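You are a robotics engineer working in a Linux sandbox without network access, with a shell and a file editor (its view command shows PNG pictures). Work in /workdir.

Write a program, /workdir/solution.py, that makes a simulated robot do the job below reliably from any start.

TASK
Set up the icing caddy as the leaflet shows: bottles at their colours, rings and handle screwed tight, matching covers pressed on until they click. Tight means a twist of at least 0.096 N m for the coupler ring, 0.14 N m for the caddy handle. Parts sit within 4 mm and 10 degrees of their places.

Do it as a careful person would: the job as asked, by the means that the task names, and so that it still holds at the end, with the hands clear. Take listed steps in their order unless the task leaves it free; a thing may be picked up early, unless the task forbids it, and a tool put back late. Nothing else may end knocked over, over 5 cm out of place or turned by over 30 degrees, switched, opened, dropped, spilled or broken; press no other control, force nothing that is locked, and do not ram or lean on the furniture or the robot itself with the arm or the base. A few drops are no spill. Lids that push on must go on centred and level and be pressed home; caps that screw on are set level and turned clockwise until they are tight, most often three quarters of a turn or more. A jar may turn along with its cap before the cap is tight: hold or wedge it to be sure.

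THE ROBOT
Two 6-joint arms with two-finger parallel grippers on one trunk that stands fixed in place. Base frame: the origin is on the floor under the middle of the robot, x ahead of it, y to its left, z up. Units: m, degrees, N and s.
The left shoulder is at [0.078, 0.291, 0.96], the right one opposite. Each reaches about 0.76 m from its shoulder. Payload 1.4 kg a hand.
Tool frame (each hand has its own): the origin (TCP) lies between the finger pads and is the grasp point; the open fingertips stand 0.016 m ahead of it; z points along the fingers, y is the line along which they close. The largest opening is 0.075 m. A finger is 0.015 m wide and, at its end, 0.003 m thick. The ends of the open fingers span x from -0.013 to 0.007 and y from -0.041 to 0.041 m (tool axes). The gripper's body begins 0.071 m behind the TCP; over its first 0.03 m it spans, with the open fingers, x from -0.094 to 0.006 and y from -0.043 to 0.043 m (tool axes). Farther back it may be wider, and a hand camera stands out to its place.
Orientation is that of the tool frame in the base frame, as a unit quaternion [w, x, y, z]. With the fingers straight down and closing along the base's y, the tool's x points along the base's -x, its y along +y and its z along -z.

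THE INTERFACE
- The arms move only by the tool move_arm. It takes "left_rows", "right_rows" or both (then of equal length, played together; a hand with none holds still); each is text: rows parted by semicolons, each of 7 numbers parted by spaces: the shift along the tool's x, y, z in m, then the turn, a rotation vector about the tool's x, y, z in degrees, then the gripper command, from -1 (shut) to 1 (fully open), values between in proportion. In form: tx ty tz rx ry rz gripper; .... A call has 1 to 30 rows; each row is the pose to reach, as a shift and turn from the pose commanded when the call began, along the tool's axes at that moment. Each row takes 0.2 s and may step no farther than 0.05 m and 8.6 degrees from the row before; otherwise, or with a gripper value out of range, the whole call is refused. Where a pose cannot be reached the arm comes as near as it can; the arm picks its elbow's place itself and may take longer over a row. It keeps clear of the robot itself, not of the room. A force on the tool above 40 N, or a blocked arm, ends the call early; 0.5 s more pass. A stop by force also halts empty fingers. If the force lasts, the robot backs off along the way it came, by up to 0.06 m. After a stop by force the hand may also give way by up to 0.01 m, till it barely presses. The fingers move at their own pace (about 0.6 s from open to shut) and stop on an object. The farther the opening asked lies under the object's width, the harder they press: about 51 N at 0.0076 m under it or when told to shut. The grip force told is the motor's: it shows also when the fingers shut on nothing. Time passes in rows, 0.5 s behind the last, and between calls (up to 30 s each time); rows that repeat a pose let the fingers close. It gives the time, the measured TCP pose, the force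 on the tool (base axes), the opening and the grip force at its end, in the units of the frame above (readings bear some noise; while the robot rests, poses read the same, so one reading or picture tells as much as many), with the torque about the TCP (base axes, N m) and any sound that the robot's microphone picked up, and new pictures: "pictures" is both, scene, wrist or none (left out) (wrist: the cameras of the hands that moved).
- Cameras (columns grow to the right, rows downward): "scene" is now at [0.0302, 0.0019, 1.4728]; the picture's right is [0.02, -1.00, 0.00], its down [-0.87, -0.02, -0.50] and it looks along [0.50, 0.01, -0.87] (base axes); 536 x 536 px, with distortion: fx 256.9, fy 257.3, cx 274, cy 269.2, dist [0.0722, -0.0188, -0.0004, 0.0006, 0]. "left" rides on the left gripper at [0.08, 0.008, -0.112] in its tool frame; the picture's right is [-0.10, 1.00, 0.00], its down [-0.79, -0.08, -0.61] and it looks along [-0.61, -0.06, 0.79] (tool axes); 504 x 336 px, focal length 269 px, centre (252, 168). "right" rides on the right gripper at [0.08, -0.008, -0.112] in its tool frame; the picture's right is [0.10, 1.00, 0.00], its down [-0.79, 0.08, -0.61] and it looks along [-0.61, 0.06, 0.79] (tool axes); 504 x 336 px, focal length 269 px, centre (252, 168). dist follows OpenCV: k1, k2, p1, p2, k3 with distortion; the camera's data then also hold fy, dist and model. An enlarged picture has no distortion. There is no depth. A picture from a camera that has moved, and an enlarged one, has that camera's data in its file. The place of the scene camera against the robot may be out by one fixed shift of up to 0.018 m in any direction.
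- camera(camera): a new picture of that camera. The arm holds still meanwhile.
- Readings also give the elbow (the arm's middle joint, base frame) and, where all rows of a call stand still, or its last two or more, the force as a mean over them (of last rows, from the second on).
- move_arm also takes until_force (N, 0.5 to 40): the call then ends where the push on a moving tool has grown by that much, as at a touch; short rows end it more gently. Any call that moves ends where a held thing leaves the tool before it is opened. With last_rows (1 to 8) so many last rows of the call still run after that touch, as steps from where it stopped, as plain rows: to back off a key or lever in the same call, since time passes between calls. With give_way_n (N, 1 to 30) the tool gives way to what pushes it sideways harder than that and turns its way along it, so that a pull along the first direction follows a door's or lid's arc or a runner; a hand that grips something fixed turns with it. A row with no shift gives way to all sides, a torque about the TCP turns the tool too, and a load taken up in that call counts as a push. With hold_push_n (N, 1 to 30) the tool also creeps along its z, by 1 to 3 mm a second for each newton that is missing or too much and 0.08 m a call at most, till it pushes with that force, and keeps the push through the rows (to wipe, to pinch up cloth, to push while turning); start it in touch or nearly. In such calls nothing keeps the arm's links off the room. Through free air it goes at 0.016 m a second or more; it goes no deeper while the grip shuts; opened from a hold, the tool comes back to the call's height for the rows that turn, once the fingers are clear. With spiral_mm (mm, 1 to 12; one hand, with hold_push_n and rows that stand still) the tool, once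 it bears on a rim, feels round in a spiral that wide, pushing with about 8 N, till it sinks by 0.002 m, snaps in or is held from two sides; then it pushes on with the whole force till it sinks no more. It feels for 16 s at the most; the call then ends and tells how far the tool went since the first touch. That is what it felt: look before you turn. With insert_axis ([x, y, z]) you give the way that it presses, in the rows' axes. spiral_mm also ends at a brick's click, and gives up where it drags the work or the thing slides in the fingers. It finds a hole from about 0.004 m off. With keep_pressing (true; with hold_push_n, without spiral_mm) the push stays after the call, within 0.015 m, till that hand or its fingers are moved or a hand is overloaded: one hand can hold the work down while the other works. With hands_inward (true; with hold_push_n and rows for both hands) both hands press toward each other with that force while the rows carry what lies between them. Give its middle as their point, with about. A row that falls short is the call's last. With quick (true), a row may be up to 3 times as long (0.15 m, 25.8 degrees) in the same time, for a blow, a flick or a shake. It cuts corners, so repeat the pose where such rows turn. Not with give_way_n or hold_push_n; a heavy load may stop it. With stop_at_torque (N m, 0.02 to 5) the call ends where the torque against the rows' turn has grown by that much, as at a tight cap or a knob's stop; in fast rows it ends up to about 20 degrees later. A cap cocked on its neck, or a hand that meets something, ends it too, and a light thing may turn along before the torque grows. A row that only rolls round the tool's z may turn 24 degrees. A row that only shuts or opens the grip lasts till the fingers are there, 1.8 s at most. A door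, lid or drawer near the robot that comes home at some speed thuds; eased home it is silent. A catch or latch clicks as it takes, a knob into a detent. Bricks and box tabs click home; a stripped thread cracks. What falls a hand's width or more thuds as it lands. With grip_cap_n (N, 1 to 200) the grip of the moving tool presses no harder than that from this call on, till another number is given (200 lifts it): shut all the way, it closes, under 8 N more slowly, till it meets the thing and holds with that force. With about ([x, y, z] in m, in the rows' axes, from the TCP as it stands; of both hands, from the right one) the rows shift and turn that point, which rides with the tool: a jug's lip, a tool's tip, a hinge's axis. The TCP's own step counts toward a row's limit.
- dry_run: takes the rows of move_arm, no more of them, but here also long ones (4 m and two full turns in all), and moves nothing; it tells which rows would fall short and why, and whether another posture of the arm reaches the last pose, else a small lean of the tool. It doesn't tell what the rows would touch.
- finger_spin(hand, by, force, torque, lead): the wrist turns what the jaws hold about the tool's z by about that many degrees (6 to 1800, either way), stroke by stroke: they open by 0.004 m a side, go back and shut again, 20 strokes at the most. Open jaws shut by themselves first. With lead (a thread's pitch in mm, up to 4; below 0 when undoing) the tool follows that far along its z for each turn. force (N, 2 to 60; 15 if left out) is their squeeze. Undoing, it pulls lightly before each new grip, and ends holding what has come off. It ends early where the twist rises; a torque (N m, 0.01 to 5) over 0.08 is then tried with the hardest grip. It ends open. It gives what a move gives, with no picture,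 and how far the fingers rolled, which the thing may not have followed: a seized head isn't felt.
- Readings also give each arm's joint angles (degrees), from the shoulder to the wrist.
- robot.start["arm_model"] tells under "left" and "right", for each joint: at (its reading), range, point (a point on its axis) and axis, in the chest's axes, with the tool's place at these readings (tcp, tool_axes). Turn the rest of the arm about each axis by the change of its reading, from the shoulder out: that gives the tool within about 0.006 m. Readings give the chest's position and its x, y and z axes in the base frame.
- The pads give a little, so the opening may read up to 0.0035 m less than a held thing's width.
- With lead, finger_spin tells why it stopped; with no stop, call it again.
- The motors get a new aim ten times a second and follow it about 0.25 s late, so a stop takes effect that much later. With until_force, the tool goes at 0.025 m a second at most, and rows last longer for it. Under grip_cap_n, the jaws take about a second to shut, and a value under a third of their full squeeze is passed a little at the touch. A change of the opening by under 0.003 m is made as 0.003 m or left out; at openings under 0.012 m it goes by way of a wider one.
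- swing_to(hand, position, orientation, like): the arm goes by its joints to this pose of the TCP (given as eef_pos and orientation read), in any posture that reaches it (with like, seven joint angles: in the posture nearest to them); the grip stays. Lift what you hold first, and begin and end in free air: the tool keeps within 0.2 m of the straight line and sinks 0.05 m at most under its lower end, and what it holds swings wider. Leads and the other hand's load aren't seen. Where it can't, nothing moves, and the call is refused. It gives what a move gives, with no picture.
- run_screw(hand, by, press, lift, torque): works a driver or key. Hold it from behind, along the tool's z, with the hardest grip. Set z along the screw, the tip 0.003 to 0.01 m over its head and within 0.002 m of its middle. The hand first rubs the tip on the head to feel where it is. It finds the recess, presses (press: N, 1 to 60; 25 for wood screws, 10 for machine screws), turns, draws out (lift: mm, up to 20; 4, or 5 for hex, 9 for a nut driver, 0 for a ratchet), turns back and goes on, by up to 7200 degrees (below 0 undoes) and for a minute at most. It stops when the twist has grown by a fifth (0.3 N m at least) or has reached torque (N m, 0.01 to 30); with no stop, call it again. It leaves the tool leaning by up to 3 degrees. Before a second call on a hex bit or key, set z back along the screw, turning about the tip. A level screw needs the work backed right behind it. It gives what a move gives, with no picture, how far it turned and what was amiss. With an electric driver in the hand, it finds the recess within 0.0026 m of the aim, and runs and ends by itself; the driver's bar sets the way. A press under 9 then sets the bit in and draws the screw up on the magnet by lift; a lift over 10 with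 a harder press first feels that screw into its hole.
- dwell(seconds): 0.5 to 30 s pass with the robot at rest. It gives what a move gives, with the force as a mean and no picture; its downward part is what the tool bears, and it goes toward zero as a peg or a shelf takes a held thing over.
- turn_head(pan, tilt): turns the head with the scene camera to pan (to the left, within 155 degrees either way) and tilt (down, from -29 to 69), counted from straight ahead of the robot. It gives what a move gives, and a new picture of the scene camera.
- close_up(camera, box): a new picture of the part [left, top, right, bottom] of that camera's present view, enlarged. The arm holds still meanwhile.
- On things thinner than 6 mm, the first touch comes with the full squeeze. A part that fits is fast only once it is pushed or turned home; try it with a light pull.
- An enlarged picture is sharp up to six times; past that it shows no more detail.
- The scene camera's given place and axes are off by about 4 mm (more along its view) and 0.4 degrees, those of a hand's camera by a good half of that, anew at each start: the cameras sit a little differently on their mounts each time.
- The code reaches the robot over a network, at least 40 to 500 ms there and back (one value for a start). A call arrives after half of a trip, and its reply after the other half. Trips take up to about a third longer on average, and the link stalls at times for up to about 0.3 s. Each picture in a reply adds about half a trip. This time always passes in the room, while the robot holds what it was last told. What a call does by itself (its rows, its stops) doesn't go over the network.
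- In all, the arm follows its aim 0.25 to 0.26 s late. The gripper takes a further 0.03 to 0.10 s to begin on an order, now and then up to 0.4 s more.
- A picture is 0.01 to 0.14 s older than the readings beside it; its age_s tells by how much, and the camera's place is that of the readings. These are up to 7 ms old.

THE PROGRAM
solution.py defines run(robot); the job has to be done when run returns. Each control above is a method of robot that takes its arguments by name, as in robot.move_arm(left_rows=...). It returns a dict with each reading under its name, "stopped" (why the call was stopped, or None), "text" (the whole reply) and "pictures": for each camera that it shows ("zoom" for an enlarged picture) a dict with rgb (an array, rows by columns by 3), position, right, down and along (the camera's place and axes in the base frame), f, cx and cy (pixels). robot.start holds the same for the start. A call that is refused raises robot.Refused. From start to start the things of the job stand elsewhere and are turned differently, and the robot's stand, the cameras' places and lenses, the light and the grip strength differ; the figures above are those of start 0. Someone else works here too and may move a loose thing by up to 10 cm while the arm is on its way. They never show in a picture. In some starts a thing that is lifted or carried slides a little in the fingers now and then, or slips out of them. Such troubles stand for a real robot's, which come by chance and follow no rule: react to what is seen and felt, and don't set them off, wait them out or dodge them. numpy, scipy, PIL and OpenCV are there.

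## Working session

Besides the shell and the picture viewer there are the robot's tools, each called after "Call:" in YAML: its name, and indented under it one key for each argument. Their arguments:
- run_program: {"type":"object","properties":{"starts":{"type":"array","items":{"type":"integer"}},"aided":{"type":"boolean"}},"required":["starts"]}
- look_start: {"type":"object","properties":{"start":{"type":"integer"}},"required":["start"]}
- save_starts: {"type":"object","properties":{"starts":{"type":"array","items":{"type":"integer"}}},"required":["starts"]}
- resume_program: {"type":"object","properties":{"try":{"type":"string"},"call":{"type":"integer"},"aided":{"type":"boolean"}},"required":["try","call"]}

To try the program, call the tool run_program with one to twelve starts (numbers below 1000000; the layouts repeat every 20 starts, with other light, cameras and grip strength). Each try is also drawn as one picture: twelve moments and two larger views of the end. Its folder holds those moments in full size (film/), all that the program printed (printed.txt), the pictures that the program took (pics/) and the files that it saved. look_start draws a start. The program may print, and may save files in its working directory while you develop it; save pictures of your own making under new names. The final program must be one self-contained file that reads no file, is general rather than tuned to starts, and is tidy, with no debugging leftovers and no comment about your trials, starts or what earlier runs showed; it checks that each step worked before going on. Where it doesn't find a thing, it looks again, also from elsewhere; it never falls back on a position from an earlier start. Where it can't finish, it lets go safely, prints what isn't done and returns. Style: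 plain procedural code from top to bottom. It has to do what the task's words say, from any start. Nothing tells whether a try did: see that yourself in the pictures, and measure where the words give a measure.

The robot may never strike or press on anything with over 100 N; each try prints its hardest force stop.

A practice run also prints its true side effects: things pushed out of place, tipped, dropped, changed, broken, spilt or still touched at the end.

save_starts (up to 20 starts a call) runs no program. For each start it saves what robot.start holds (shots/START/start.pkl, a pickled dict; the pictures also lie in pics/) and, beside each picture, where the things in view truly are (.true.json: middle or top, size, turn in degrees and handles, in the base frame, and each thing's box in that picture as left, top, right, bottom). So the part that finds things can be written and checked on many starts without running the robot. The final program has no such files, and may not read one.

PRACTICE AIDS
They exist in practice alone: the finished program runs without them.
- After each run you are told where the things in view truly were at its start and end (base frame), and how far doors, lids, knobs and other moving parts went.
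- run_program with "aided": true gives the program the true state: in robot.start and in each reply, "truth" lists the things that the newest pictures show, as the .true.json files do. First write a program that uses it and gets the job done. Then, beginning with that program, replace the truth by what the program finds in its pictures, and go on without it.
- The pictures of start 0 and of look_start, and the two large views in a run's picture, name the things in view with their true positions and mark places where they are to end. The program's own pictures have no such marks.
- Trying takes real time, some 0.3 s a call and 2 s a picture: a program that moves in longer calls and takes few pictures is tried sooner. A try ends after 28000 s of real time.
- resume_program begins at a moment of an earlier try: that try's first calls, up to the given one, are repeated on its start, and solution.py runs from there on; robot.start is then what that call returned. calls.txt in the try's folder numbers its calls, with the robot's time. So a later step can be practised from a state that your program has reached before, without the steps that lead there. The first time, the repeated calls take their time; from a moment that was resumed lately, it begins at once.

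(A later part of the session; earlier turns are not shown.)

```bash
cd /workdir && cat my/src/e_arm* my/src/f_room*
```

```text
# ---------------------------------------------------------------- arm kinematics

JOINT_RANGE = np.array([[-148, -88, 2, -88, 2, -118], [173, 118, 148, 88, 178, 118]]) * DEG
UPPER_ARM, FOREARM, FOREARM_BEND, WRIST = 0.264, np.hypot(0.245, 0.06), np.arctan2(0.06, 0.245), 0.074
TOOL_LENGTH, TOOL_OFFSET, SHOULDER_OFFSET = 0.1663, 0.044, 0.02
STIFFNESS = np.array([80, 80, 80, 10, 10, 10])

# The error model: joint offsets, sag by lever, the hand camera's place and axes, the shoulder's place.
MODEL_DOUBT = np.r_[[3 * DEG] * 6, [1 * DEG] * 6, [2 * MM] * 3, [0.3 * DEG] * 3, [15 * MM] * 3]


def in_plane(swing, angle):
    """The direction that leans from the vertical by an angle, in the arm's plane."""
    return np.stack([np.cos(swing) * np.sin(angle), np.sin(swing) * np.sin(angle), np.cos(angle)], -1)


def links(sign, joints):
    """Shoulder, elbow, the forearm's end and the tool's pose at these joint angles."""
    q = np.moveaxis(joints, -1, 0)
    swing, bend = -sign * q[0], q[1] + q[2] + q[3]
    lean, roll = sign * (q[4][..., None] - np.pi / 2), -sign * q[5][..., None]
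    shoulder = np.array([0.06, 0.3 * sign, 0.96]) + SHOULDER_OFFSET * in_plane(swing, np.pi / 2 + 0 * swing)
    elbow = shoulder + UPPER_ARM * in_plane(swing, q[1])
    end = elbow + FOREARM * in_plane(swing, q[1] + q[2] - FOREARM_BEND)
    ahead, back = in_plane(swing, bend), in_plane(swing, bend + np.pi / 2)
    z = ahead * np.cos(lean) + np.cross(ahead, back) * np.sin(lean)
    x = back * np.cos(roll) + np.cross(z, back) * np.sin(roll)
    tip = end + WRIST * ahead + TOOL_LENGTH * z + TOOL_OFFSET * x
    return shoulder, elbow, end, pose(tip, np.stack([x, np.cross(z, x), z], -1))


def forward(sign, joints):
    return links(sign, joints)[3]


def solve(sign, tool, offsets=0):
    """Joint angles for tool poses, and how far they stay from the joints' ends (below zero: out of reach)."""
    x, z = tool[..., :3, 0], tool[..., :3, 2]
    wrist = tool[..., :3, 3] - TOOL_LENGTH * z - TOOL_OFFSET * x - [0.06, 0.3 * sign, 0.96]
    swing = np.arctan2(wrist[..., 1], wrist[..., 0])
    outward = z[..., 0] * np.cos(swing) + z[..., 1] * np.sin(swing)
    lean = np.arcsin(np.clip(z[..., 1] * np.cos(swing) - z[..., 0] * np.sin(swing), -1, 1))
    bend = np.pi - np.arctan2(outward, -z[..., 2])
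    out = norm(wrist[..., :2]) - SHOULDER_OFFSET - WRIST * np.sin(bend)
    rise = wrist[..., 2] - WRIST * np.cos(bend)
    stretch = (out ** 2 + rise ** 2 - UPPER_ARM ** 2 - FOREARM ** 2) / (2 * UPPER_ARM * FOREARM)
    fold = np.arccos(np.clip(stretch, -1, 1))
    lift = np.arctan2(out, rise) - np.arctan2(FOREARM * np.sin(fold), UPPER_ARM + FOREARM * np.cos(fold))
    back = in_plane(swing, bend + np.pi / 2)
    roll = np.arctan2((x * np.cross(z, back)).sum(-1), (x * back).sum(-1))
    joints = np.stack([-sign * swing, lift, fold + FOREARM_BEND, bend - lift - fold - FOREARM_BEND,
                       np.pi / 2 + sign * lean, -sign * roll], -1)
    motors = joints - offsets
    margin = np.minimum(motors - JOINT_RANGE[0], JOINT_RANGE[1] - motors).min(-1)
    return joints, np.minimum(margin, np.where(stretch < 1, (motors[..., 2] - FOREARM_BEND) / 2 - 4 * DEG, -stretch))


def jacobian(sign, joints):
    """How the tool's point (rows 0 to 2) and axes (rows 3 to 5) move with each joint."""
    here, there = forward(sign, joints)[..., None, :, :], forward(sign, joints[..., None, :] + 1e-5 * np.eye(6))
    spin = np.cross(here[..., :3, :3], there[..., :3, :3], axis=-2).sum(-1) / 2
    return np.swapaxes(np.concatenate([(there - here)[..., :3, 3], spin], -1), -1, -2) / 1e-5


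def joint_error(sign, joints, model):
    return model[:6] + model[6:12] * jacobian(sign, joints)[..., 2, :]


def true_tool(sign, motors, model):
    return shifted(forward(sign, motors + joint_error(sign, motors, model)), model[18:])


def true_camera(arm, motors, model):
    return true_tool(arm.sign, motors, model) @ arm.mount @ pose(model[12:15], turn(model[15:18]))


def tool_of(arm):
    return true_tool(arm.sign, arm.motors, arm.model)


def joints_for(arm, tool):
    return solve(arm.sign, shifted(tool, -arm.model[18:]), arm.model[:6])


def joints_of(arm):
    return joints_for(arm, tool_of(arm))[0]


def hand_axes(azimuth, tilt):
    """The fingers lean toward the azimuth by the tilt and close along a level line; the camera hangs below."""
    z, x = in_plane(azimuth, np.pi - tilt), in_plane(azimuth, 1.5 * np.pi - tilt)
    return np.stack([x, np.cross(z, x), z], -1)


# ---------------------------------------------------------------- orders to the robot

# A tremor of the aims keeps the joints from sticking; faded out, it leaves them in the middle of their friction.
TREMOR = np.array([1, 1, -1, -1, 1, 1])
FADE = np.r_[np.linspace(2.2, 0.8, 12), 0]
WEIGHTS = {"bottle": 1.6, "handle": 0.25}


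def camera_pose(data):
    axes = np.column_stack([data["right"], data["down"], data["along"]])
    return pose(data["position"], Rotation.from_matrix(axes).as_matrix())


def read_motors(reply, side):
    """The joint readings, made finer by the tool's position, which is given with more digits."""
    motors = np.delete(reply[side + "_joint angles"], 2) * DEG
    slope = jacobian(SIDES[side], motors)[:3]
    rest = reply[side + "_eef_pos"] - forward(SIDES[side], motors)[:3, 3]
    return motors + slope.T @ np.linalg.solve(slope @ slope.T + 0.05 ** 2 * np.eye(3), rest)


def make_arm(start, side):
    motors, lens, width = read_motors(start, side), start["pictures"][side], start[side + "_gripper_width"]
    return Record(side=side, sign=SIDES[side], motors=motors, aim=motors, model=np.zeros(21), lens=lens,
                  mount=inverse(forward(SIDES[side], motors)) @ camera_pose(lens), opening=width, width=width,
                  held=None, hold=None, grip=None, push=np.zeros(3), trim=np.zeros(3), retreat=None, synced=False)


def resync(arm):
    """Rows count from the commanded pose, which is known only roughly at the start and after a stop."""
    tool = forward(arm.sign, arm.aim)
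    try:
        state.robot.swing_to(hand=arm.side, position=tool[:3, 3].tolist(), like=np.insert(arm.aim / DEG, 2, 0).tolist(),
                             orientation=np.roll(Rotation.from_matrix(tool[:3, :3]).as_quat(), 1).tolist())
        arm.synced = True
    except state.robot.Refused:
        arm.synced = False


def send(arm, aims, **options):
    """Plays up to 30 joint aims as rows of move_arm. Tells whether all of them ran."""
    steps = inverse(forward(arm.sign, arm.aim)) @ forward(arm.sign, aims)
    rows = np.column_stack([steps[:, :3, 3], turn_vector(steps[:, :3, :3]) / DEG,
                            np.full(len(aims), np.clip(arm.opening / 0.0375 - 1, -1, 1))])
    text = ";".join(" ".join(f"{value:.5f}" for value in row) for row in rows)
    reply = state.robot.move_arm(**{arm.side + "_rows": text}, **options)
    cut_short = bool(reply["stopped"]) or any("out of reach" in key for key in reply)
    arm.motors, arm.width = read_motors(reply, arm.side), reply[arm.side + "_gripper_width"]
    arm.torque = np.array(reply[arm.side + "_ft_torque"])
    arm.aim = arm.motors if cut_short else aims[-1]
    state.clicks += sum(sound in str(reply.get("heard")) for sound in ("click", "snap"))
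    if cut_short:
        resync(arm)
    if arm.held and ("left the tool" in str(reply["stopped"]) or arm.width < arm.hold.width - 7 * MM):
        part, arm.held, arm.push = arm.held, None, np.zeros(3)
        part.pose, state.slipped = None, part
        raise Trouble(f"the {name(part)} slipped out of the fingers")
    return not cut_short


def subdivide(sign, aims, pace):
    """Puts rows between the aims so that no step is longer than the pace allows (1 is the robot's limit)."""
    rows = []
    for start, end in zip(aims[:-1], aims[1:]):
        tools = forward(sign, np.linspace(start, end, 9))
        shift = norm(np.diff(tools[:, :3, 3], axis=0)).max() / 0.05
        spin = norm(turn_vector(tools[1:, :3, :3] @ np.swapaxes(tools[:-1, :3, :3], 1, 2))).max() / (8.6 * DEG)
        rows += list(np.linspace(start, end, int(8 * max(shift, spin) / pace) + 2)[1:])
    return np.array(rows)


def follow(arm, path, push=(0, 0, 0), fade=True, **options):
    """Takes the arm through true joint angles, a row each, while its push on the work grows to the given one."""
    slopes = jacobian(arm.sign, path)
    errors = joint_error(arm.sign, path - joint_error(arm.sign, path - arm.model[:6], arm.model), arm.model)
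    forces = np.linspace(arm.push, push, len(path) + 1)[1:] + UP * WEIGHTS.get(arm.held and arm.held.kind, 0)
    aims = path - errors + (forces[:, None] @ slopes[:, :3])[:, 0] / STIFFNESS
    friction = (np.array([0.33, 0.25, 0.7, 0.6, 0.45, 0.33]) + 1.5 * abs(slopes[:, 2]) * np.eye(6)[1]) * DEG
    lead = np.clip(np.diff(np.vstack([joints_of(arm), path]), axis=0) / friction, -1, 1)
    beat = (-1) ** np.arange(len(path) + len(FADE))[:, None] * TREMOR
    rows = aims + friction * (lead + 1.5 * (1 - abs(lead)) * beat[:len(path)])
    arm.push = np.array(push, float)
    for first in range(0, len(path), 16):
        last = min(first + 16, len(path)) - 1
        if fade and last == len(path) - 1:
            ending = aims[last] + friction[last] * FADE[:, None] * beat[len(path):]
        else:
            ending = aims[last] + friction[last] * lead[last]
        batch = np.clip(np.vstack([rows[first:last + 1], ending]), JOINT_RANGE[0] + DEG, JOINT_RANGE[1] - DEG)
        batch = subdivide(arm.sign, np.vstack([arm.aim, batch]), 0.97)
        if not all(send(arm, batch[k:k + 30], **options) for k in range(0, len(batch), 30)):
            arm.push = np.zeros(3)
            return False
    return True


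def line(start, end, step):
    """Tool poses on the straight way from one pose to another."""
    spin = turn_vector(end[:3, :3] @ start[:3, :3].T)
    count = int(max(norm(end[:3, 3] - start[:3, 3]), norm(spin) * 0.2) / step) + 1
    share = np.arange(1, count + 1)[:, None] / count
    return pose(start[:3, 3] + share * (end[:3, 3] - start[:3, 3]), turn(share * spin) @ start[:3, :3])


def trace(arm, tools, **options):
    joints, margin = joints_for(arm, shifted(tools, arm.trim))
    if margin.min() < -3 * DEG:
        raise Trouble("a move is out of reach")
    if not follow(arm, joints, **options):
        raise Trouble(f"the {arm.side} hand was stopped")


def glide(arm, tool, step=6 * MM, **options):
    trace(arm, line(tool_of(arm), tool, step), **options)


def reach(arm, tool, within=1.2 * MM):
    """Glides to a pose in free air and trims the aim by what is left over."""
    for _ in range(3):
        glide(arm, tool)
        rest = (tool - tool_of(arm))[:3, 3]
        if norm(rest) > 9 * MM:
            raise Trouble(f"something is in the way of the {arm.side} hand")
        arm.trim = np.clip(arm.trim + 0.6 * rest, -4 * MM, 4 * MM)
        if norm(rest) < within:
            break
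    say("  reach", _, -rest / MM, round(norm(turn_vector(tool_of(arm)[:3, :3] @ tool[:3, :3].T)) / DEG, 2))
# ---------------------------------------------------------------- clearance and routes

PARKED = np.array([-20, -15, 75, 70, 90, 0]) * DEG
FINGER_SKIN = np.vstack([piece.skin for piece in FINGER])
PALM_SKIN = np.vstack([piece.skin for piece in PALM] + [CAMERA_SKIN])
FAR = 30 * MM


def thing(kind, shape, frame=None, colour=None):
    return Record(kind=kind, shape=shape, pose=frame, colour=colour, seat=None, fast=False, perched=False,
                  failed=[], rises=0)


def name(part):
    return f"{part.colour} {part.kind}" if part.colour else part.kind


def everything(*but):
    """All things that stand still, but for the given ones."""
    held = [arm.held for arm in state.arms]
    return [one for one in state.fixtures + state.parts
            if one.pose is not None and not any(one is other for other in held + list(but))]


def gaps(points, things, floor=True):
    """How far each point (poses by points by 3) stays from the table and the things, up to FAR."""
    out = np.minimum(points[..., 2] - state.table, FAR) if floor else np.full(points.shape[:2], FAR)
    low, high = points.min(1) - FAR, points.max(1) + FAR
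    for one in things:
        corners = apply(one.pose, one.shape.corners)
        first, last = corners.min(0), corners.max(0)
        rows = np.flatnonzero(((low < last) & (high > first)).all(1))
        row, column = np.nonzero((abs(points[rows] - (first + last) / 2) < (last - first) / 2 + FAR).all(2))
        near = rows[row], column
        for planes in placed(one.shape.hulls, one.pose):
            out[near] = np.minimum(out[near], (points[near] @ planes[:, :3].T + planes[:, 3]).max(1))
    return out


def finger_frames(opening):
    return [pose((0, side * opening / 2, 0), np.diag([1, side, 1])) for side in (1, -1)]


def hand_skin(opening):
    return np.vstack([apply(frame, FINGER_SKIN) for frame in finger_frames(opening)] + [PALM_SKIN])


def hand_hulls(arm):
    tool = tool_of(arm)
    fingers = [placed([piece.planes for piece in FINGER], tool @ frame) for frame in finger_frames(arm.width)]
    return fingers[0] + fingers[1] + placed([piece.planes for piece in PALM[:2]], tool)


def hand_room(tools, opening, things, floor=True):
    """The hand's clearance at each tool pose; its far parts count as a little thicker than they are."""
    skin = hand_skin(opening)
    return np.concatenate([(gaps(apply(tools[k:k + 200], skin), things, floor) - 0.02 * norm(skin)).min(1)
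                           for k in range(0, len(tools), 200)] + [np.zeros(0)])


def wrist_skin(sign, joints):
    swing, bend = -sign * joints[:, 0], joints[:, 1:4].sum(1)
    ahead, out = in_plane(swing, bend), in_plane(swing, bend - np.pi / 2)
    middle = links(sign, joints)[2] + WRIST * ahead
    return apply(pose(middle, np.stack([ahead, np.cross(out, ahead), out], -1)), WRIST_SKIN)


def arm_room(arm, joints, things):
    """The clearance of the wrist from the things, and of the hand from the upper arm and the robot's body."""
    shoulder, elbow, end, tool = links(arm.sign, joints - arm.model[:6])
    hand = apply(tool, np.array([CAMERA_PLACE, [0, 0, 0], [-TOOL_OFFSET, 0, -TOOL_LENGTH]]))
    way = unit(elbow - shoulder)[:, None]
    share = np.clip(((hand - shoulder[:, None]) * way).sum(2, keepdims=True), -0.1, UPPER_ARM)
    from_arm = norm(hand - shoulder[:, None] - share * way)[:, :2].min(1) - 0.085
    x, y, z = np.concatenate([hand, end[:, None]], 1).T
    from_body = np.maximum(x - 0.205, np.minimum(arm.sign * y - 0.2, z - 0.935)).min(0)
    from_things = gaps(wrist_skin(arm.sign, joints) + arm.model[18:], things).min(1) - 8 * MM
    return np.min([from_arm, from_body, from_things], axis=0)


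def room_at(arm, joints, things):
    tools = shifted(forward(arm.sign, joints), arm.model[18:])
    room = np.minimum(hand_room(tools, arm.width, things), arm_room(arm, joints, things))
    if arm.held:
        room = np.minimum(room, gaps(apply(tools @ arm.grip, arm.held.shape.skin), things).min(1))
    return room


def route(arm, goal):
    """Joint waypoints to the goal that keep clear of everything, by the shortest of many detours."""
    ends, things, random = np.array([joints_of(arm), goal]), everything(), np.random.default_rng(0)
    end_room, end_tips = room_at(arm, ends, things), forward(arm.sign, ends)[:, :3, 3]

    def slack(joints):
        away = norm(forward(arm.sign, joints)[:, None, :3, 3] - end_tips)
        return room_at(arm, joints, things) - np.minimum((end_room - 1 * MM + 0.15 * away).min(1), 20 * MM)

    def allowed(joints):
        return ((joints > JOINT_RANGE[0] + 8 * DEG) & (joints < JOINT_RANGE[1] - 8 * DEG)).all(-1)

    def climb(joints, count):
        """Small steps that take the hand up and out of a tight spot."""
        steps = joints + 7 * DEG * unit(random.normal(size=(150, 6)))
        step = steps[(forward(arm.sign, steps)[:, 2, 3] + 10 * np.minimum(slack(steps), 0) + allowed(steps)).argmax()]
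        return [joints] + climb(step, count - 1) if count else [joints]

    best, best_slack = None, -8 * MM
    for count in (0, 4, 8):
        out, back = (climb(end, count) for end in ends)
        detours = [[]]
        for share in np.linspace(0.05, 1, 12):
            for high in (PARKED, PARKED + np.array([0, 0, -10, -40, 0, 0]) * DEG):
                first, second = (end + share * (high - end) * [0, 1, 1, 1, 0.3, 0.3] for end in (out[-1], back[-1]))
                detours += [[first], [second], [(first + second) / 2], [first, second]]
        detours += [[via + random.normal(0, 6 * DEG, 6) for via in vias] for vias in detours[1:] * 2]
        paths = [np.array(out + vias + back[::-1]) for vias in detours if all(map(allowed, vias))]
        for path in sorted(paths, key=lambda path: norm(np.diff(path, axis=0)).sum()):
            least = slack(subdivide(arm.sign, path, 0.3)).min()
            if least > best_slack:
                best, best_slack = path[1:], least
            if least >= 0:
                return best
        if best_slack > -4 * MM:
            break
    if best is None:
        raise Trouble("no free way for the arm")
    return best


def travel(arm, goal, fade=True):
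    arm.trim = np.zeros(3)
    if not arm.synced:
        resync(arm)
    if not follow(arm, subdivide(arm.sign, np.vstack([joints_of(arm), route(arm, goal)]), 0.6), fade=fade):
        raise Trouble(f"the {arm.side} arm was stopped on its way")


def park(arm):
    if abs(joints_of(arm) - PARKED).max() > 8 * DEG:
        travel(arm, PARKED, fade=False)
```

```bash
cd /workdir && cat my/src/i_plan*
```

```text
# ---------------------------------------------------------------- choosing grips

# Where a part is taken, in mm: height on its axis, width there, the pad's point that lies on the axis
# (ahead of the TCP); then the grip's cost, and whether it serves to fit the part or only to move it about.
HOLDS = {"brush": [(58, 9.6, 4, 0, True), (58, 9.6, 12.5, 1, True)],
         "bottle": [(50, 41, 5, 0, True), (62, 41, 8, 0.7, True), (35, 41, 4, 0.7, False),
                    (18, 41, 9, 2.5, False), (92, 28.4, 6, 3, False)],
         "tip": [(13.5, 23.6, 8, 0, True), (12, 23.6, 12, 1.5, True), (9, 24.5, 13.5, 2.5, False)],
         "ring": [(10, 37.4, 10, 0, True)],
         "cover": [(27, 31, 3, 0, True), (27, 31, 8, 0.4, True), (27, 31, 12, 1.5, True),
                   (11, 31, 9, 2, False)],
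         "handle": [(150, 30.6, 4, 0, True), (150, 30.6, 9, 0.7, True), (95, 15, 8, 0, False), (95, 15, 12, 1, False)]}
SPINS = pose(axes=turn(np.outer(np.arange(0, 360, 15) * DEG, UP)))
PLAY, SKEW_PLAY = 11 * MM, 12 * MM
LIFT = 35 * MM
NEVER = 1e3


@functools.cache
def grips_for(kind):
    """The tool's poses in the part's frame; the fingers come at any angle in a plane through its axis."""
    shape, grips = SHAPES[kind], []

    def add(axes, height, width, depth, cost, fitting):
        tool = pose(UP * height * MM - axes @ [0.5 * MM, 0, depth * MM], axes)
        back = 32 * MM - apply(inverse(tool), shape.corners)[:, 2].min()
        grips.append(Record(tool=tool, width=width * MM, cost=cost, fitting=fitting, back=min(back, 0.11),
                            flat=kind == "bottle" and width > 40))

    for height, width, depth, cost, fitting in HOLDS[kind]:
        for angle in range(-140, 141, 10):
            awkward = min((abs(angle) - 35) ** 2 / 1000, 1.2) + 0.7 * (angle < 0)
            add(hand_axes(0, angle * DEG), height, width, depth, cost + awkward, fitting and abs(angle) <= 70)
    if kind == "cover":
        for angle, spin, depth in itertools.product((90, -90), (0, 5, 10), (5, 11)):
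            add(turn(UP * spin * DEG) @ turn([angle * DEG, 0, 0]), 20, 40, depth, 1 + depth / 10, False)
    itself = [thing(kind, shape, np.eye(4))]
    return [grip for grip in grips
            if gaps(apply(grip.tool[None], hand_skin(grip.width)), itself, floor=False).min() > -1.5 * MM]


def backed(tools, distance):
    return tools @ pose(-np.multiply.outer(distance, UP))


def stances(arm, grips, frame, lift, things=None):
    """The cost of each grip at each spin round a part; without things only reach and the ground count."""
    tools = frame @ SPINS @ np.array([grip.tool for grip in grips])[:, None]
    square = np.arange(len(SPINS)) % (len(SPINS) // 4) == 0
    downward = (tools[..., 2, 2] < -0.25) & (abs(tools[..., 2, 1]) < 0.55)
    rows, columns = np.nonzero(downward & np.array([square | (not grip.flat) for grip in grips]))
    here = tools[rows, columns]
    ways = np.stack([here, shifted(here, UP * lift), backed(here, np.array([grip.back for grip in grips])[rows])])
    joints, margin = joints_for(arm, ways)
    margin = margin.min(0)
    cost = (2 * np.exp(-margin / (6 * DEG)) + 0.3 * (joints[0, :, 5] / (90 * DEG)) ** 2
            + 0.5 * (joints[0, :, 4] / (60 * DEG) - 1.5) ** 2 + 4 * here[:, 2, 1] ** 2)
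    room = np.where(margin > 3 * DEG, FAR, -FAR)
    widths = np.array([grip.width for grip in grips])[rows]
    for width in np.unique(widths):
        which = np.flatnonzero((widths == width) & (room > 0))
        skin = hand_skin(width + PLAY)
        heights = here[which, 2, :3] @ skin.T + here[which, 2, 3:] - 0.02 * norm(skin)
        over_ground = heights.min(1) - (ground(frame[:3, 3]) if things is None else state.table)
        room[which] = np.where(over_ground > 0, over_ground, -FAR)
        which = which[over_ground > 0]
        if things is not None and len(which):
            room[which] = things_room(arm, ways[:, which], joints[:, which], width + PLAY, things)
    costs = np.full(tools.shape[:2], NEVER)
    costs[rows, columns] = np.where(room > -5 * MM, cost + 2.5 * np.exp(-room / (2 * MM)), NEVER)
    return costs, tools


def things_room(arm, ways, joints, opening, things):
    """The clearance on the way in and out. Fixed things must stay clear; loose ones may be brushed at a cost."""
    loose = [one for one in things if one.kind in SHAPES and one.seat is None]
    fixed = [one for one in things if not any(one is other for other in loose)]
    tools = np.concatenate([ways, pose((ways[:1, :, :3, 3] + ways[2:, :, :3, 3]) / 2, ways[0, :, :3, :3])])
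    firm, soft = (hand_room(tools.reshape(-1, 4, 4), opening, group).reshape(4, -1).min(0) for group in (fixed, loose))
    firm = np.minimum(firm, arm_room(arm, joints.reshape(-1, 6), things).reshape(3, -1).min(0))
    return np.where(firm > 0.5 * MM, np.minimum(firm, soft), -FAR)


def free_frames(part):
    """Poses on free ground in which the part could be put down, standing or lying."""
    things = [one for one in everything(part) if one.kind != "tray"]
    grid = np.mgrid[-0.22:0.2:0.02, -0.33:0.34:0.02, 0:1].reshape(3, -1).T + state.caddy.pose[:3, 3]
    grid[:, 2] = ground(grid)
    frames = []
    for tilt in {"tip": (0, 108), "handle": (86.5,), "brush": (90,)}.get(part.kind, (0, 90)):
        radius = part.shape.size if tilt else part.shape.corners[:, 0].max()
        rim = in_plane(np.linspace(0, 2 * np.pi, 16), np.full(16, np.pi / 2))
        even = (ground(grid[:, None] + rim * (radius + 5 * MM)) == grid[:, 2:]).all(1)
        around = grid[:, None] + np.vstack([rim * radius, rim * (radius + 25 * MM), rim * radius / 2]) + UP * 10 * MM
        room = np.where(even, gaps(around, things, floor=False).min(1), -1)
        for _ in range(8):
            spot = grid[(room - 0.02 * abs(grid[:, 0] - 0.36)).argmax()]
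            if room.max() < -12 * MM:
                break
            room[norm(grid - spot) < 0.09] = -1
            for azimuth in range(0, 360, 30) if tilt else (0, 30, 60) if part.kind == "bottle" else (0,):
                axes = turn(UP * azimuth * DEG) @ turn([0, tilt * DEG, 0])
                frames.append(settle(part.shape, pose(spot - axes @ part.shape.middle, axes)))
    return frames


def free_turns(arm, grips, part, frame):
    """For each grip and spin, how far the hand can go clockwise round the part from there."""
    near = [Record(tool=grip.tool, width=grip.width + 3 * MM, back=5 * MM, flat=False) for grip in grips]
    free = stances(arm, near, frame, 5 * MM, everything(part))[0] < 2.2
    steps = np.cumprod([np.roll(free, k, axis=1) for k in range(len(SPINS))], axis=0).sum(0)
    return (steps - 1) * 2 * np.pi / len(SPINS)


def view_room(arm, tools, point):
    """How far the hand and the forearm stay from the head camera's line of sight to the point."""
    eye = (state.head_error @ camera_pose(state.head))[:3, 3]
    elbow, end = links(arm.sign, joints_for(arm, tools)[0])[1:3]
    forearm = np.linspace(elbow, end, 8, axis=1) + arm.model[18:]
    wrist = apply(tools, np.array([[-TOOL_OFFSET, 0, -TOOL_LENGTH]]))
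    hand, limb = (norm(np.cross(points - eye, unit(point - eye))).min(1)
                  for points in (apply(tools, hand_skin(30 * MM)), np.concatenate([forearm, wrist], 1)))
    return np.minimum(hand, limb - 50 * MM)


def taking_costs(arm, grips, frame, things):
    """As stances, where a part lies. A lying part may also be taken askew: the fingers turn it straight."""
    results = [stances(arm, grips, frame, LIFT, things)]
    if 60 * DEG < tilt_of(frame) < 120 * DEG:
        wide = [Record(**{**vars(grip), "width": grip.width + SKEW_PLAY}) for grip in grips]
        for skew in (-22 * DEG, 22 * DEG):
            pivot = apply(frame, UP * np.median([grip.tool[2, 3] for grip in grips]))
            costs, tools = stances(arm, wide, turned(frame, UP * skew, pivot), LIFT, things)
            results.append((costs + 3, tools))
    return [np.concatenate(column, axis=1) for column in zip(*results)]


def fitting_costs(arm, grips, part, seat):
    """As stances, at the seat. The handle's foot has to stay in sight of the head camera."""
    costs, tools = stances(arm, grips, seat.pose, seat.lift, everything(part))
    costs[[not grip.fitting for grip in grips]] = NEVER
    if part.kind == "handle":
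        room = view_room(arm, tools[costs < NEVER], apply(seat.pose, UP * 20 * MM))
        costs[costs < NEVER] += np.where(room > 18 * MM, 0, NEVER)
    return costs, tools


def failures(part, arm, grip):
    return sum(side == arm.side and tool[:3, 2] @ grip.tool[:3, 2] > 0.95 for side, tool in part.failed)


def plan(part, seat):
    """The first leg of the cheapest way to the seat, with stops on the table where the grip has to change."""
    grips, things = grips_for(part.kind), everything(part)
    frames, exact = [part.pose, seat.pose], [True, True]

    def rate(index):
        results = [taking_costs(arm, grips, part.pose, things) if index == 0 else
                   fitting_costs(arm, grips, part, seat) if index == 1 else
                   stances(arm, grips, frames[index], LIFT, things if exact[index] else None) for arm in state.arms]
        return np.array([costs for costs, _ in results]), results[0][1]

    rated = [rate(0), rate(1)]
    penalty = np.array([3 + grip.cost + 1.5 * failures(part, arm, grip) for arm in state.arms for grip in grips])
    while True:
        best = np.array([costs.min(2).ravel() for costs, _ in rated], np.float32)
        legs = np.array([(row + penalty + best).min(1) for row in best])
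        total, before = dijkstra(legs, indices=1, return_predecessors=True)
        path = [0]
        while path[-1] != 1:
            path.append(before[path[-1]])
        rough = [index for index in path if not exact[index]]
        if len(frames) == 2 and total[0] > 8 and (more := free_frames(part)):
            frames, exact = frames + more, exact + [False] * len(more)
            rated += [rate(index) for index in range(2, len(frames))]
        elif total[0] >= NEVER:
            raise Trouble(f"no grip reaches the {name(part)}")
        elif rough:
            exact[rough[0]] = True
            rated[rough[0]] = rate(rough[0])
        else:
            break
    side, index = divmod((best[0] + penalty + best[path[1]]).argmin(), len(grips))
    pick, put = (rated[k][1][index, rated[k][0][side, index].argmin()] for k in path[:2])
    say("PLAN", name(part), state.arms[side].side, round(np.arctan2(grips[index].tool[0, 2], -grips[index].tool[2, 2]) / DEG), round(total[0], 1), len(path) - 1, joints_for(state.arms[side], pick)[0] // DEG, joints_for(state.arms[side], put)[0] // DEG)
    askew = rated[0][0][side, index].argmin() >= len(SPINS)
    return Record(arm=state.arms[side], grip=grips[index], pick=pick, put=put, frame=frames[path[1]],
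                  last=path[1] == 1, play=SKEW_PLAY * askew)


def present_grip(arm):
    return Record(tool=inverse(arm.grip), width=arm.hold.width, back=arm.hold.back, flat=arm.hold.flat)


def spare_place(arm):
    """The tool's pose and the part's, for putting the held part down as it lies in the fingers."""
    grips, frames = [present_grip(arm)], free_frames(arm.held)
    for drop in np.array([0, 5, 10, 20]) * MM:
        raised = sorted((shifted(frame, UP * drop) for frame in frames),
                        key=lambda frame: stances(arm, grips, frame, LIFT)[0].min())
        for frame in raised[:20]:
            costs, tools = stances(arm, grips, frame, LIFT, everything())
            if costs.min() < 6:
                return tools[0, costs.argmin()], frame
    raise Trouble(f"there is no place to put the {name(arm.held)} down")
```

```bash
cd /workdir && cat my/src/j_hand*
```

```text
# ---------------------------------------------------------------- taking and putting

GRIP_FORCE = 35


def set_fingers(arm, opening, force=GRIP_FORCE):
    arm.opening = opening
    send(arm, arm.aim[None], grip_cap_n=force)


def opening_for(tools, width, part):
    """The opening with most room on both sides of the fingers."""
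    openings = np.minimum(width + np.array([20, 16, 12, 9, 6]) * MM, 75 * MM)
    things = everything(part)
    rooms = [min(hand_room(tools, opening, things, floor=False).min() + 1 * MM, (opening - width) / 2) for opening in openings]
    return openings[np.argmax(np.round(rooms, 3))]


def sight_part(arm, part):
    """Looks at a part with the hand camera. Gives its pose as this hand finds it."""
    shape, others = part.shape, screens(part)
    picture = hand_look(arm, apply(part.pose, shape.middle), shape.size + 20 * MM)
    frames = [part.pose] + best_scans(picture, shape, [part.pose], 12 * MM, 1, others=others)
    prior = rest_doubt(part, part.pose, 3) + doubt([0, 0, 2], 0)
    found = max((fit([picture], shape, part.pose, prior, 4 * MM, others, start=frame) for frame in frames),
                key=lambda one: one.support)
    note(picture, [(part.shape, found.pose)], "part")
    say("  part", name(part), round(found.support, 2), found.count, (found.pivot - apply(part.pose, part.shape.middle)) / MM, turn_vector(found.pose[:3, :3] @ part.pose[:3, :3].T) / DEG)
    if found.count < 20:
        raise Trouble(f"the {name(part)} is hidden from the hand's camera")
    if found.support < 0.42:
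        state.misses.append((part.kind, apply(part.pose, shape.middle)))
        part.pose, part.perched = part.pose if part.seat else None, False
        raise Trouble(f"the {name(part)} is not where it was")
    if part.kind in TWO_FACED and not part.seat:
        other = fit([picture], shape, flipped(part, found.pose), prior, 4 * MM, others)
        if other.support > found.support + 0.05:
            part.pose = other.pose
            raise Trouble(f"the {name(part)} lies the other way round")
    return found.pose


def off_ground(tool, opening, margin):
    """The tool's pose, raised where the hand would come nearer to the ground than the margin."""
    skin = apply(tool, hand_skin(opening))
    return shifted(tool, UP * max((ground(skin) - skin[:, 2]).max() + margin, 0))


def approach(arm, part, tool, grip, play=0):
    """Brings the open fingers round the part, after a close look at it. Gives the part's pose."""
    set_fingers(arm, opening_for(line(backed(tool, grip.back), tool, 20 * MM), grip.width + play, part))
    travel(arm, joints_for(arm, backed(tool, grip.back))[0])
    frame = sight_part(arm, part)
    rise = (apply(frame, part.shape.middle) - apply(part.pose, part.shape.middle))[2]
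    tool = off_ground(frame @ inverse(part.pose) @ tool, arm.opening, rise + 1.5 * MM)
    arm.retreat = backed(tool, grip.back)
    reach(arm, tool, 1.5 * MM)
    return frame


def squeeze(arm, part, width, force=GRIP_FORCE):
    set_fingers(arm, 0, force)
    say("  width", round(arm.width / MM, 1), round(width / MM, 1))
    if not -5 * MM < arm.width - width < 4 * MM:
        raise Trouble(f"the fingers did not get the {name(part)}")


def centred(shape, grip):
    """The part's pose in the tool's frame, once the fingers have pushed it into the middle between them."""
    by_ends = abs(grip[1, 2]) > 0.7
    across = grip[:3, :3] @ unit(grip[1, :3] * ([0, 0, 1] if by_ends else [1, 1, 0]))
    point = apply(grip, shape.middle if by_ends else UP * np.clip(inverse(grip)[2, 3], 0, shape.height))
    return shifted(turned(grip, between(across, np.array([0, 1, 0])), point), [0, -point[1], 0])


def pick(part, leg):
    arm = leg.arm
    frame = approach(arm, part, leg.pick, leg.grip, leg.play)
    grip = centred(part.shape, inverse(tool_of(arm)) @ frame)
    squeeze(arm, part, leg.grip.width)
    arm.held, arm.hold, arm.grip, arm.retreat, part.perched = part, leg.grip, grip, None, False
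    glide(arm, shifted(tool_of(arm), UP * LIFT), fade=False)


def held_pose(arm):
    return tool_of(arm) @ arm.grip


def slides(picture, shape, frame, tool):
    """The likeliest poses of a part that may have slid or turned between the fingers."""
    field = edge_field(picture, 0.8 * MM * picture.f / norm(tool[:3, 3] - picture.pose[:3, 3]))
    shifts = np.mgrid[-36:37:2, 0:1, -36:37:2].reshape(3, -1).T * MM
    ranked = []
    for angle in np.arange(-60, 61, 4) * DEG:
        start = turned(frame, tool[:3, 1] * angle, tool[:3, 3])
        local, _, normals = visible_edges(picture, shape, start, [])
        ways = shifts @ tool[:3, :3].T
        ways = ways[gaps(tool[:3, 3] + 6 * MM * tool[:3, 2] - ways[None], [thing("", shape, start)], False)[0] < 6 * MM]
        if len(local) > 12 and len(ways):
            pixels = project(picture, apply(start, local) + ways[:, None])
            scores = ((sample(field, pixels) * doubled(normals)).sum(2) * inside(picture, pixels)).sum(1)
            ranked += [(scores[k] / (len(local) + 5), shifted(start, ways[k])) for k in np.argsort(-scores)[:8]]
    chosen = []
    for _, start in sorted(ranked, key=lambda one: -one[0]):
        if all(norm(apply(start, shape.corners) - apply(other, shape.corners)).max() > 7 * MM for other in chosen):
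            chosen.append(start)
    return chosen[:10]


def sight_held(arm, picture):
    """Measures how the part lies in the fingers: it can slide and turn between them, but hardly sideways."""
    part, tool, others, expected = arm.held, tool_of(arm), screens(), held_pose(arm)
    prior = doubt([2, 0.7, 2], [0.7, 2, 0.7], tool[:3, :3])

    def refine(start, reach, slack=1):
        return fit([picture], part.shape, start, slack * prior, reach, others, tool[:3, 3])

    def distances(frame):
        return np.sort(norm(apply(frame, [0 * UP, part.shape.height * UP]) - picture.pose[:3, 3]))

    def merit(one):
        """A change of distance is believed less readily: a glossy rim makes a part look narrower than it is."""
        change = abs(distances(one.pose) - distances(expected)).max()
        return one.support - min(0.015 * change / MM, 0.11) + 0.03 * (one is found)

    found = refine(expected, 4 * MM)
    if found.support < 0.7:
        starts = [expected] + [flipped(part, expected)] * (part.kind in TWO_FACED)
        starts = [start for frame in starts for start in slides(picture, part.shape, frame, tool)]
        found = max([found] + [refine(refine(start, 3 * MM, 4).pose, 2 * MM) for start in starts], key=merit)
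    change = inverse(tool) @ found.pose @ inverse(arm.grip)
    say("  held", round(found.support, 2), found.count, 1, change[:3, 3] / MM, turn_vector(change[:3, :3]) / DEG)
    if found.support > 0.4:
        arm.grip = inverse(tool) @ found.pose
    return found.support


def aligned(frame, goal, square):
    """The goal, spun about its axis to come nearest to the frame; a square part only by quarter turns."""
    near = turn(between(frame[:3, 2], goal[:3, 2])) @ frame[:3, :3]
    spin = turn_vector(goal[:3, :3].T @ near)[2]
    return goal @ pose(axes=turn(UP * (np.round(spin / (np.pi / 2)) * np.pi / 2 if square else spin)))


def let_go(arm):
    """Opens the fingers, at first only a little so that a round part cannot roll off, and draws them out."""
    part, tool, width = arm.held, tool_of(arm), arm.width + 1 * MM
    part.pose = held_pose(arm)
    way = line(tool, backed(tool, arm.hold.back), 20 * MM)
    arm.held, arm.retreat = None, way[-1]
    if tilt_of(part.pose) > 45 * DEG:
        set_fingers(arm, width + 4 * MM)
        state.robot.dwell(seconds=2)
    set_fingers(arm, opening_for(way, width, part))
    withdraw(arm)


def withdraw(arm):
    """Takes the hand out the way it came, as far as the arm can follow."""
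    way = line(tool_of(arm), arm.retreat, 6 * MM)
    arm.retreat, arm.push = None, np.zeros(3)
    within = np.cumprod(joints_for(arm, shifted(way, arm.trim))[1] > -2 * DEG) > 0
    if within.any():
        trace(arm, way[within])


def put_down(arm, tool, frame):
    """Puts the held part on the ground, to be taken anew with another grip."""
    part = arm.held
    travel(arm, joints_for(arm, shifted(tool, UP * LIFT))[0])
    picture = hand_look(arm, apply(held_pose(arm), part.shape.middle), part.shape.size + 15 * MM)
    sight_held(arm, picture)
    note(picture, [(part.shape, held_pose(arm))], "held")
    tool = settle(part.shape, aligned(held_pose(arm), frame, arm.hold.flat)) @ inverse(arm.grip)
    tool = off_ground(tool, arm.width, 0)
    reach(arm, shifted(tool, UP * 6 * MM), 2 * MM)
    glide(arm, tool, 2 * MM, push=-UP * 0.8)
    say("  put", (tool_of(arm) - tool)[:3, 3] / MM)
    let_go(arm)
    part.pose = settle(part.shape, part.pose)


# ---------------------------------------------------------------- fitting a part

# Where a part is tried, from the place seen: along the camera's line of sight, which is the less sure, and across.
NUDGES = np.array([[-0.7, 0], [-2.5, 0], [1.3, 0], [-0.7, 1.3], [-0.7, -1.3], [-4, 0]]) * MM


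def joined(things):
    """Several things as one shape, in the world frame."""
    edges = [np.column_stack([apply(one.pose, one.shape.edges[:, :3]),
                              (one.shape.edges[:, 3:12].reshape(-1, 3) @ one.pose[:3, :3].T).reshape(-1, 9),
                              one.shape.edges[:, 12]]) for one in things]
    return Record(edges=np.vstack(edges), hulls=hulls_of(things))


def find_seat(picture, seat, part, frame):
    """The seat's pose in a picture, by what it is made of; the part at the frame hides some of that."""
    mouth = apply(seat.pose, UP * seat.depth)
    others = screens(part, *seat.base) + placed(part.shape.hulls, frame)
    found = fit([picture], joined(seat.base), np.eye(4), doubt(2, 0.4), 3.5 * MM, others, mouth)
    note(picture, [(part.shape, frame), (joined(seat.base), found.pose)], "seat")
    say("  seat", round(found.support, 2), found.count, (found.pivot - mouth) / MM)
    return shifted(seat.pose, found.pivot - mouth if found.support > 0.3 else np.zeros(3))


def sight_seat(arm, seat):
    """Sees the held part and its seat in one picture. Gives the pose that the part is to reach."""
    part, mouth = arm.held, apply(seat.pose, UP * seat.depth)
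    between_both = (held_pose(arm)[:3, 3] + mouth) / 2 + UP * min(part.shape.height, 0.06) / 4
    picture = hand_look(arm, between_both, seat.view)
    sight_held(arm, picture)
    return aligned(held_pose(arm), find_seat(picture, seat, part, held_pose(arm)), arm.hold.flat)


def lower(arm, goal, height, force=0):
    """Takes the held part straight to a height over its goal. Gives the height that it has reached."""
    glide(arm, shifted(goal, UP * height) @ inverse(arm.grip), 2 * MM, push=-UP * force)
    say("  lower", round(height / MM, 1), force, (held_pose(arm) - goal)[:3, 3] / MM)
    return held_pose(arm)[2, 3] - goal[2, 3]


def insert(arm, tool, seat):
    """Sets the held part on its seat, by sight first and then by feel. Gives its pose there."""
    travel(arm, joints_for(arm, shifted(tool, UP * seat.lift))[0])
    hover = seat.depth + 5 * MM
    away = unit((seat.pose[:3, 3] - apply(tool, CAMERA_PLACE)) * [1, 1, 0])
    for nudge in NUDGES @ [away, np.cross(UP, away)]:
        for _ in range(2):
            goal = shifted(sight_seat(arm, seat), nudge)
            if hand_room((goal @ inverse(arm.grip))[None], arm.width + 4 * MM, everything())[0] < -2 * MM:
                raise Trouble(f"the {name(arm.held)} lies badly in the fingers")
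            arm.retreat = shifted(goal, UP * seat.lift) @ inverse(arm.grip)
            reach(arm, shifted(goal, UP * hover) @ inverse(arm.grip))
        entered = lower(arm, goal, seat.depth - 6 * MM) < seat.depth - 2.5 * MM
        if entered and any(abs(lower(arm, goal, 0, force)) < 3 * MM for force in (1.5, 4)):
            return goal
        lower(arm, goal, hover)
    raise Trouble(f"the {name(arm.held)} does not go on its seat")


def foot_offset(arm, height):
    """How far the held handle's foot is from the stud's axis, by the head camera, if it is at that height."""
    shape, frame = arm.held.shape, held_pose(arm)
    picture = head_look(state.caddy.pose[:3, 3] + UP * 30 * MM, 0.06)
    track_caddy(picture, placed(shape.hulls, frame))
    stud, others, frame[2, 3] = state.caddy.pose[:3, 3], screens(), height
    fits = [fit([picture], shape, frame, doubt([8, 8, 0.05], 0.7), 3 * MM, others, frame[:3, 3], start)
            for start in [frame] + best_scans(picture, shape, [frame], 15 * MM, 1, others=others)]
    found = max(fits, key=lambda one: one.support)
    note(picture, [(shape, found.pose)], "foot")
    say("  foot", round(found.support, 2), found.count, (found.pivot - stud) / MM, (found.pivot - frame[:3, 3]) / MM, between(UP, found.pose[:3, 2]) / DEG)
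    if found.support < 0.35:
        raise Trouble("the handle's foot cannot be seen")
    return (found.pivot - stud) * [1, 1, 0]


def mount(arm, tool, seat):
    """Puts the handle over the stud. When it lands on the stud's top instead, the aim is set right by that miss."""
    travel(arm, joints_for(arm, shifted(tool, UP * seat.lift))[0])
    floor, jitter = seat.pose[2, 3], np.random.default_rng(0)
    for attempt in range(21):
        if attempt % 7 == 0:
            sight_held(arm, hand_look(arm, apply(tool_of(arm), arm.grip[:3, 3] / 3), seat.view))
            goal = aligned(held_pose(arm), seat.pose, False)
            arm.retreat = shifted(goal, UP * seat.lift) @ inverse(arm.grip)
            reach(arm, shifted(goal, UP * (seat.depth + 12 * MM)) @ inverse(arm.grip))
            foot = held_pose(arm)[:3, 3]
            goal = shifted(goal, (foot - goal[:3, 3]) * [1, 1, 0] - foot_offset(arm, foot[2]))
        lower(arm, goal, seat.depth + 6 * MM)
        sunk = lower(arm, goal, seat.depth - 2 * MM, 0.6) < seat.depth - 3 * MM
        if sunk:
            lower(arm, goal, 0, 2)
        miss = foot_offset(arm, floor if sunk else floor + seat.depth)
        if sunk and norm(miss) < 3 * MM:
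            return goal
        caught = lower(arm, goal, seat.depth + 6 * MM) < seat.depth - 3 * MM
        if caught:
            lower(arm, goal, 0, 1)
            return goal
        scatter = jitter.normal(0, 0.1 * MM * (attempt % 7), 3) * [1, 1, 0]
        goal = shifted(goal, scatter - 0.65 * miss / max(norm(miss) / (6 * MM), 1))
    raise Trouble("the handle does not go on the stud")


def press(arm, goal):
    """Presses the held cover harder and harder, till it clicks."""
    for force in range(8, 33, 4):
        if not state.clicks:
            lower(arm, goal, 0, force)
    lower(arm, goal, 0, 1)
    if not state.clicks:
        raise Trouble(f"the {name(arm.held)} does not click")


def sits(picture, part, seat):
    """Whether the picture shows the part upright on its seat. Gives also the part's pose, if it is seen."""
    expected = aligned(part.pose, find_seat(picture, seat, part, part.pose), False)
    fits = [fit([picture], part.shape, expected, doubt(2, 3), 4 * MM, screens(part), start=start)
            for start in (expected, part.pose)]
    found = max(fits, key=lambda one: one.support)
    offset = found.pivot - apply(expected, part.shape.middle)
    note(picture, [(part.shape, found.pose)], "sits")
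    say("  sits", picture.camera, round(found.support, 2), found.count, offset / MM, round(tilt_of(found.pose) / DEG, 1))
    if found.support < 0.47:
        return False, None
    return norm(offset) < 3.5 * MM and tilt_of(found.pose) < 8 * DEG, found.pose


def book(part, seat):
    part.seat, part.pose, part.perched, part.fast, part.failed = seat, seat.pose, False, not seat.thread, []


def check_seated(arm, part, seat):
    """Books the part as seated if either camera shows it so; else it counts as loose again."""
    middle, half = apply(part.pose, part.shape.middle), part.shape.size + 25 * MM
    good, frame = sits(hand_look(arm, middle, half), part, seat)
    if not good:
        park(arm)
        good = sits(head_look(middle, half), part, seat)[0]
    if not good:
        part.pose, part.perched = frame, frame is not None
        raise Trouble(f"the {name(part)} does not sit in its place")
    book(part, seat)


def confirm(part):
    """Checks that a part which only rests on its seat is still there."""
    middle, seat = apply(part.pose, part.shape.middle), part.seat
    if not sits(head_look(middle, 0.06), part, seat)[0]:
        arm = state.arms[int(middle[1] < 0)]
        travel(arm, views_of(arm, middle, 1)[0])
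        part.seat = None
        check_seated(arm, part, seat)
        park(arm)


# ---------------------------------------------------------------- screwing

def spun(frame, spin):
    return frame @ pose(axes=turn(UP * spin))


def orbit(arm, frame, tool, start, end, sink=0, **options):
    """Carries the tool, given in the frame, round that frame's axis from one spin to another."""
    share = np.linspace(0, 1, int(abs(end - start) / (7 * DEG)) + 2)[1:, None]
    trace(arm, frame @ pose(-UP * sink * share, turn(UP * (start + share * (end - start)))) @ tool, **options)


def best_stroke(part):
    """The arm and the grip with the longest stroke round the part, and the spins at which it begins and ends."""
    grips = [grip for grip in grips_for(part.kind) if grip.fitting and grip.cost < 1.3 and grip.tool[0, 2] > -0.01]
    spans = np.array([free_turns(arm, grips, part, part.pose) for arm in state.arms])
    costs = np.array([[[grip.cost + failures(part, arm, grip)] for grip in grips] for arm in state.arms])
    merits = np.where(spans > 0, np.minimum(spans, 200 * DEG) - 30 * DEG * costs, -NEVER)
    if merits.max() <= -NEVER:
        raise Trouble(f"there is no room to turn the {name(part)}")
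    side, index, spin = np.unravel_index(merits.argmax(), spans.shape)
    first = spin * 2 * np.pi / len(SPINS)
    return state.arms[side], grips[index], first, first - spans[side, index, spin]


def stroke(arm, frame, tool, start, end, thread, push):
    """Turns clockwise in short pieces, till the twist rises or the fingers slide off. Gives the spin reached."""
    spins = np.linspace(start, end, int((start - end) / (13.9 * DEG)) + 2)
    lead = thread.pitch / (2 * np.pi)
    for before, after in zip(spins, spins[1:]):
        orbit(arm, shifted(frame, UP * lead * (before - start)), tool, before, after, lead * (before - after),
              push=-UP * push, fade=False)
        astray = (tool_of(arm) - spun(frame, after) @ tool)[:2, 3]
        say("   twist", round(after / DEG), arm.torque[2], astray / MM)
        if arm.torque[2] > thread.twist or norm(astray) > 6 * MM:
            break
    return after


def sight_height(arm, part, frame):
    """Where the screwed part is, as this hand finds it, and how high it still is over its tight place."""
    picture = hand_look(arm, apply(frame, UP * max(part.shape.height - 30 * MM, 0)), 45 * MM)
    home = shifted(part.seat.pose, -UP * part.seat.thread.length)
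    if part.kind == "ring":
        home = shifted(find_seat(picture, part.seat, part, frame), -UP * part.seat.thread.length)
    found = fit([picture], part.shape, frame, doubt([1, 1, 3], 0.3), 4 * MM, screens(part))
    note(picture, [(part.shape, found.pose)], "height")
    say("  height", round(found.support, 2), found.count, (found.pose - frame)[:3, 3] / MM, round((found.pose - home)[2, 3] / MM, 1))
    if found.support > 0.4:
        frame = shifted(frame, UP * (found.pose - frame)[2, 3])
    return frame, (frame - home)[2, 3]


def screw(part):
    """Turns the part on its thread till two strokes have met the twist of a tight part at the thread's end."""
    thread = part.seat.thread
    arm, grip, first, last = best_stroke(part)
    say("SCREW", name(part), arm.side, round(np.arcsin(grip.tool[0, 2]) / DEG), round((first - last) / DEG))
    park(state.arms[arm is state.arms[0]])
    part.failed.append((arm.side, grip.tool))
    spin, swept = (first + last) / 2, 0
    frame = approach(arm, part, spun(part.pose, spin) @ grip.tool, grip)
    opening = min(arm.opening, grip.width + 14 * MM)
    for _ in range(int(2 * (thread.length / thread.pitch + 1) * 2 * np.pi / max(first - last, 45 * DEG))):
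        squeeze(arm, part, grip.width, thread.squeeze)
        arm.retreat = None
        starting = swept < np.pi and len(part.failed) == 1
        reached = stroke(arm, frame, grip.tool, spin, last, thread, 1.5 * starting)
        rose, swept = arm.torque[2] > thread.twist, swept + spin - reached
        if starting:
            glide(arm, tool_of(arm))
        frame = shifted(frame, UP * thread.pitch * (reached - spin) / (2 * np.pi))
        set_fingers(arm, opening)
        spin = (first + last) / 2 if reached > last + 20 * DEG or rose else first
        orbit(arm, frame, grip.tool, reached, spin)
        arm.retreat = backed(tool_of(arm), grip.back)
        frame, height = sight_height(arm, part, frame)
        part.pose = shifted(part.seat.pose, UP * np.clip(height - thread.length, -thread.length, 0))
        part.rises += rose and height < thread.slack
        tell(part)
        if part.rises >= 2:
            part.pose, part.fast = shifted(part.seat.pose, -UP * thread.length), True
            break
    withdraw(arm)
    if not part.fast:
        raise Trouble(f"the {name(part)} is not tight yet")
```

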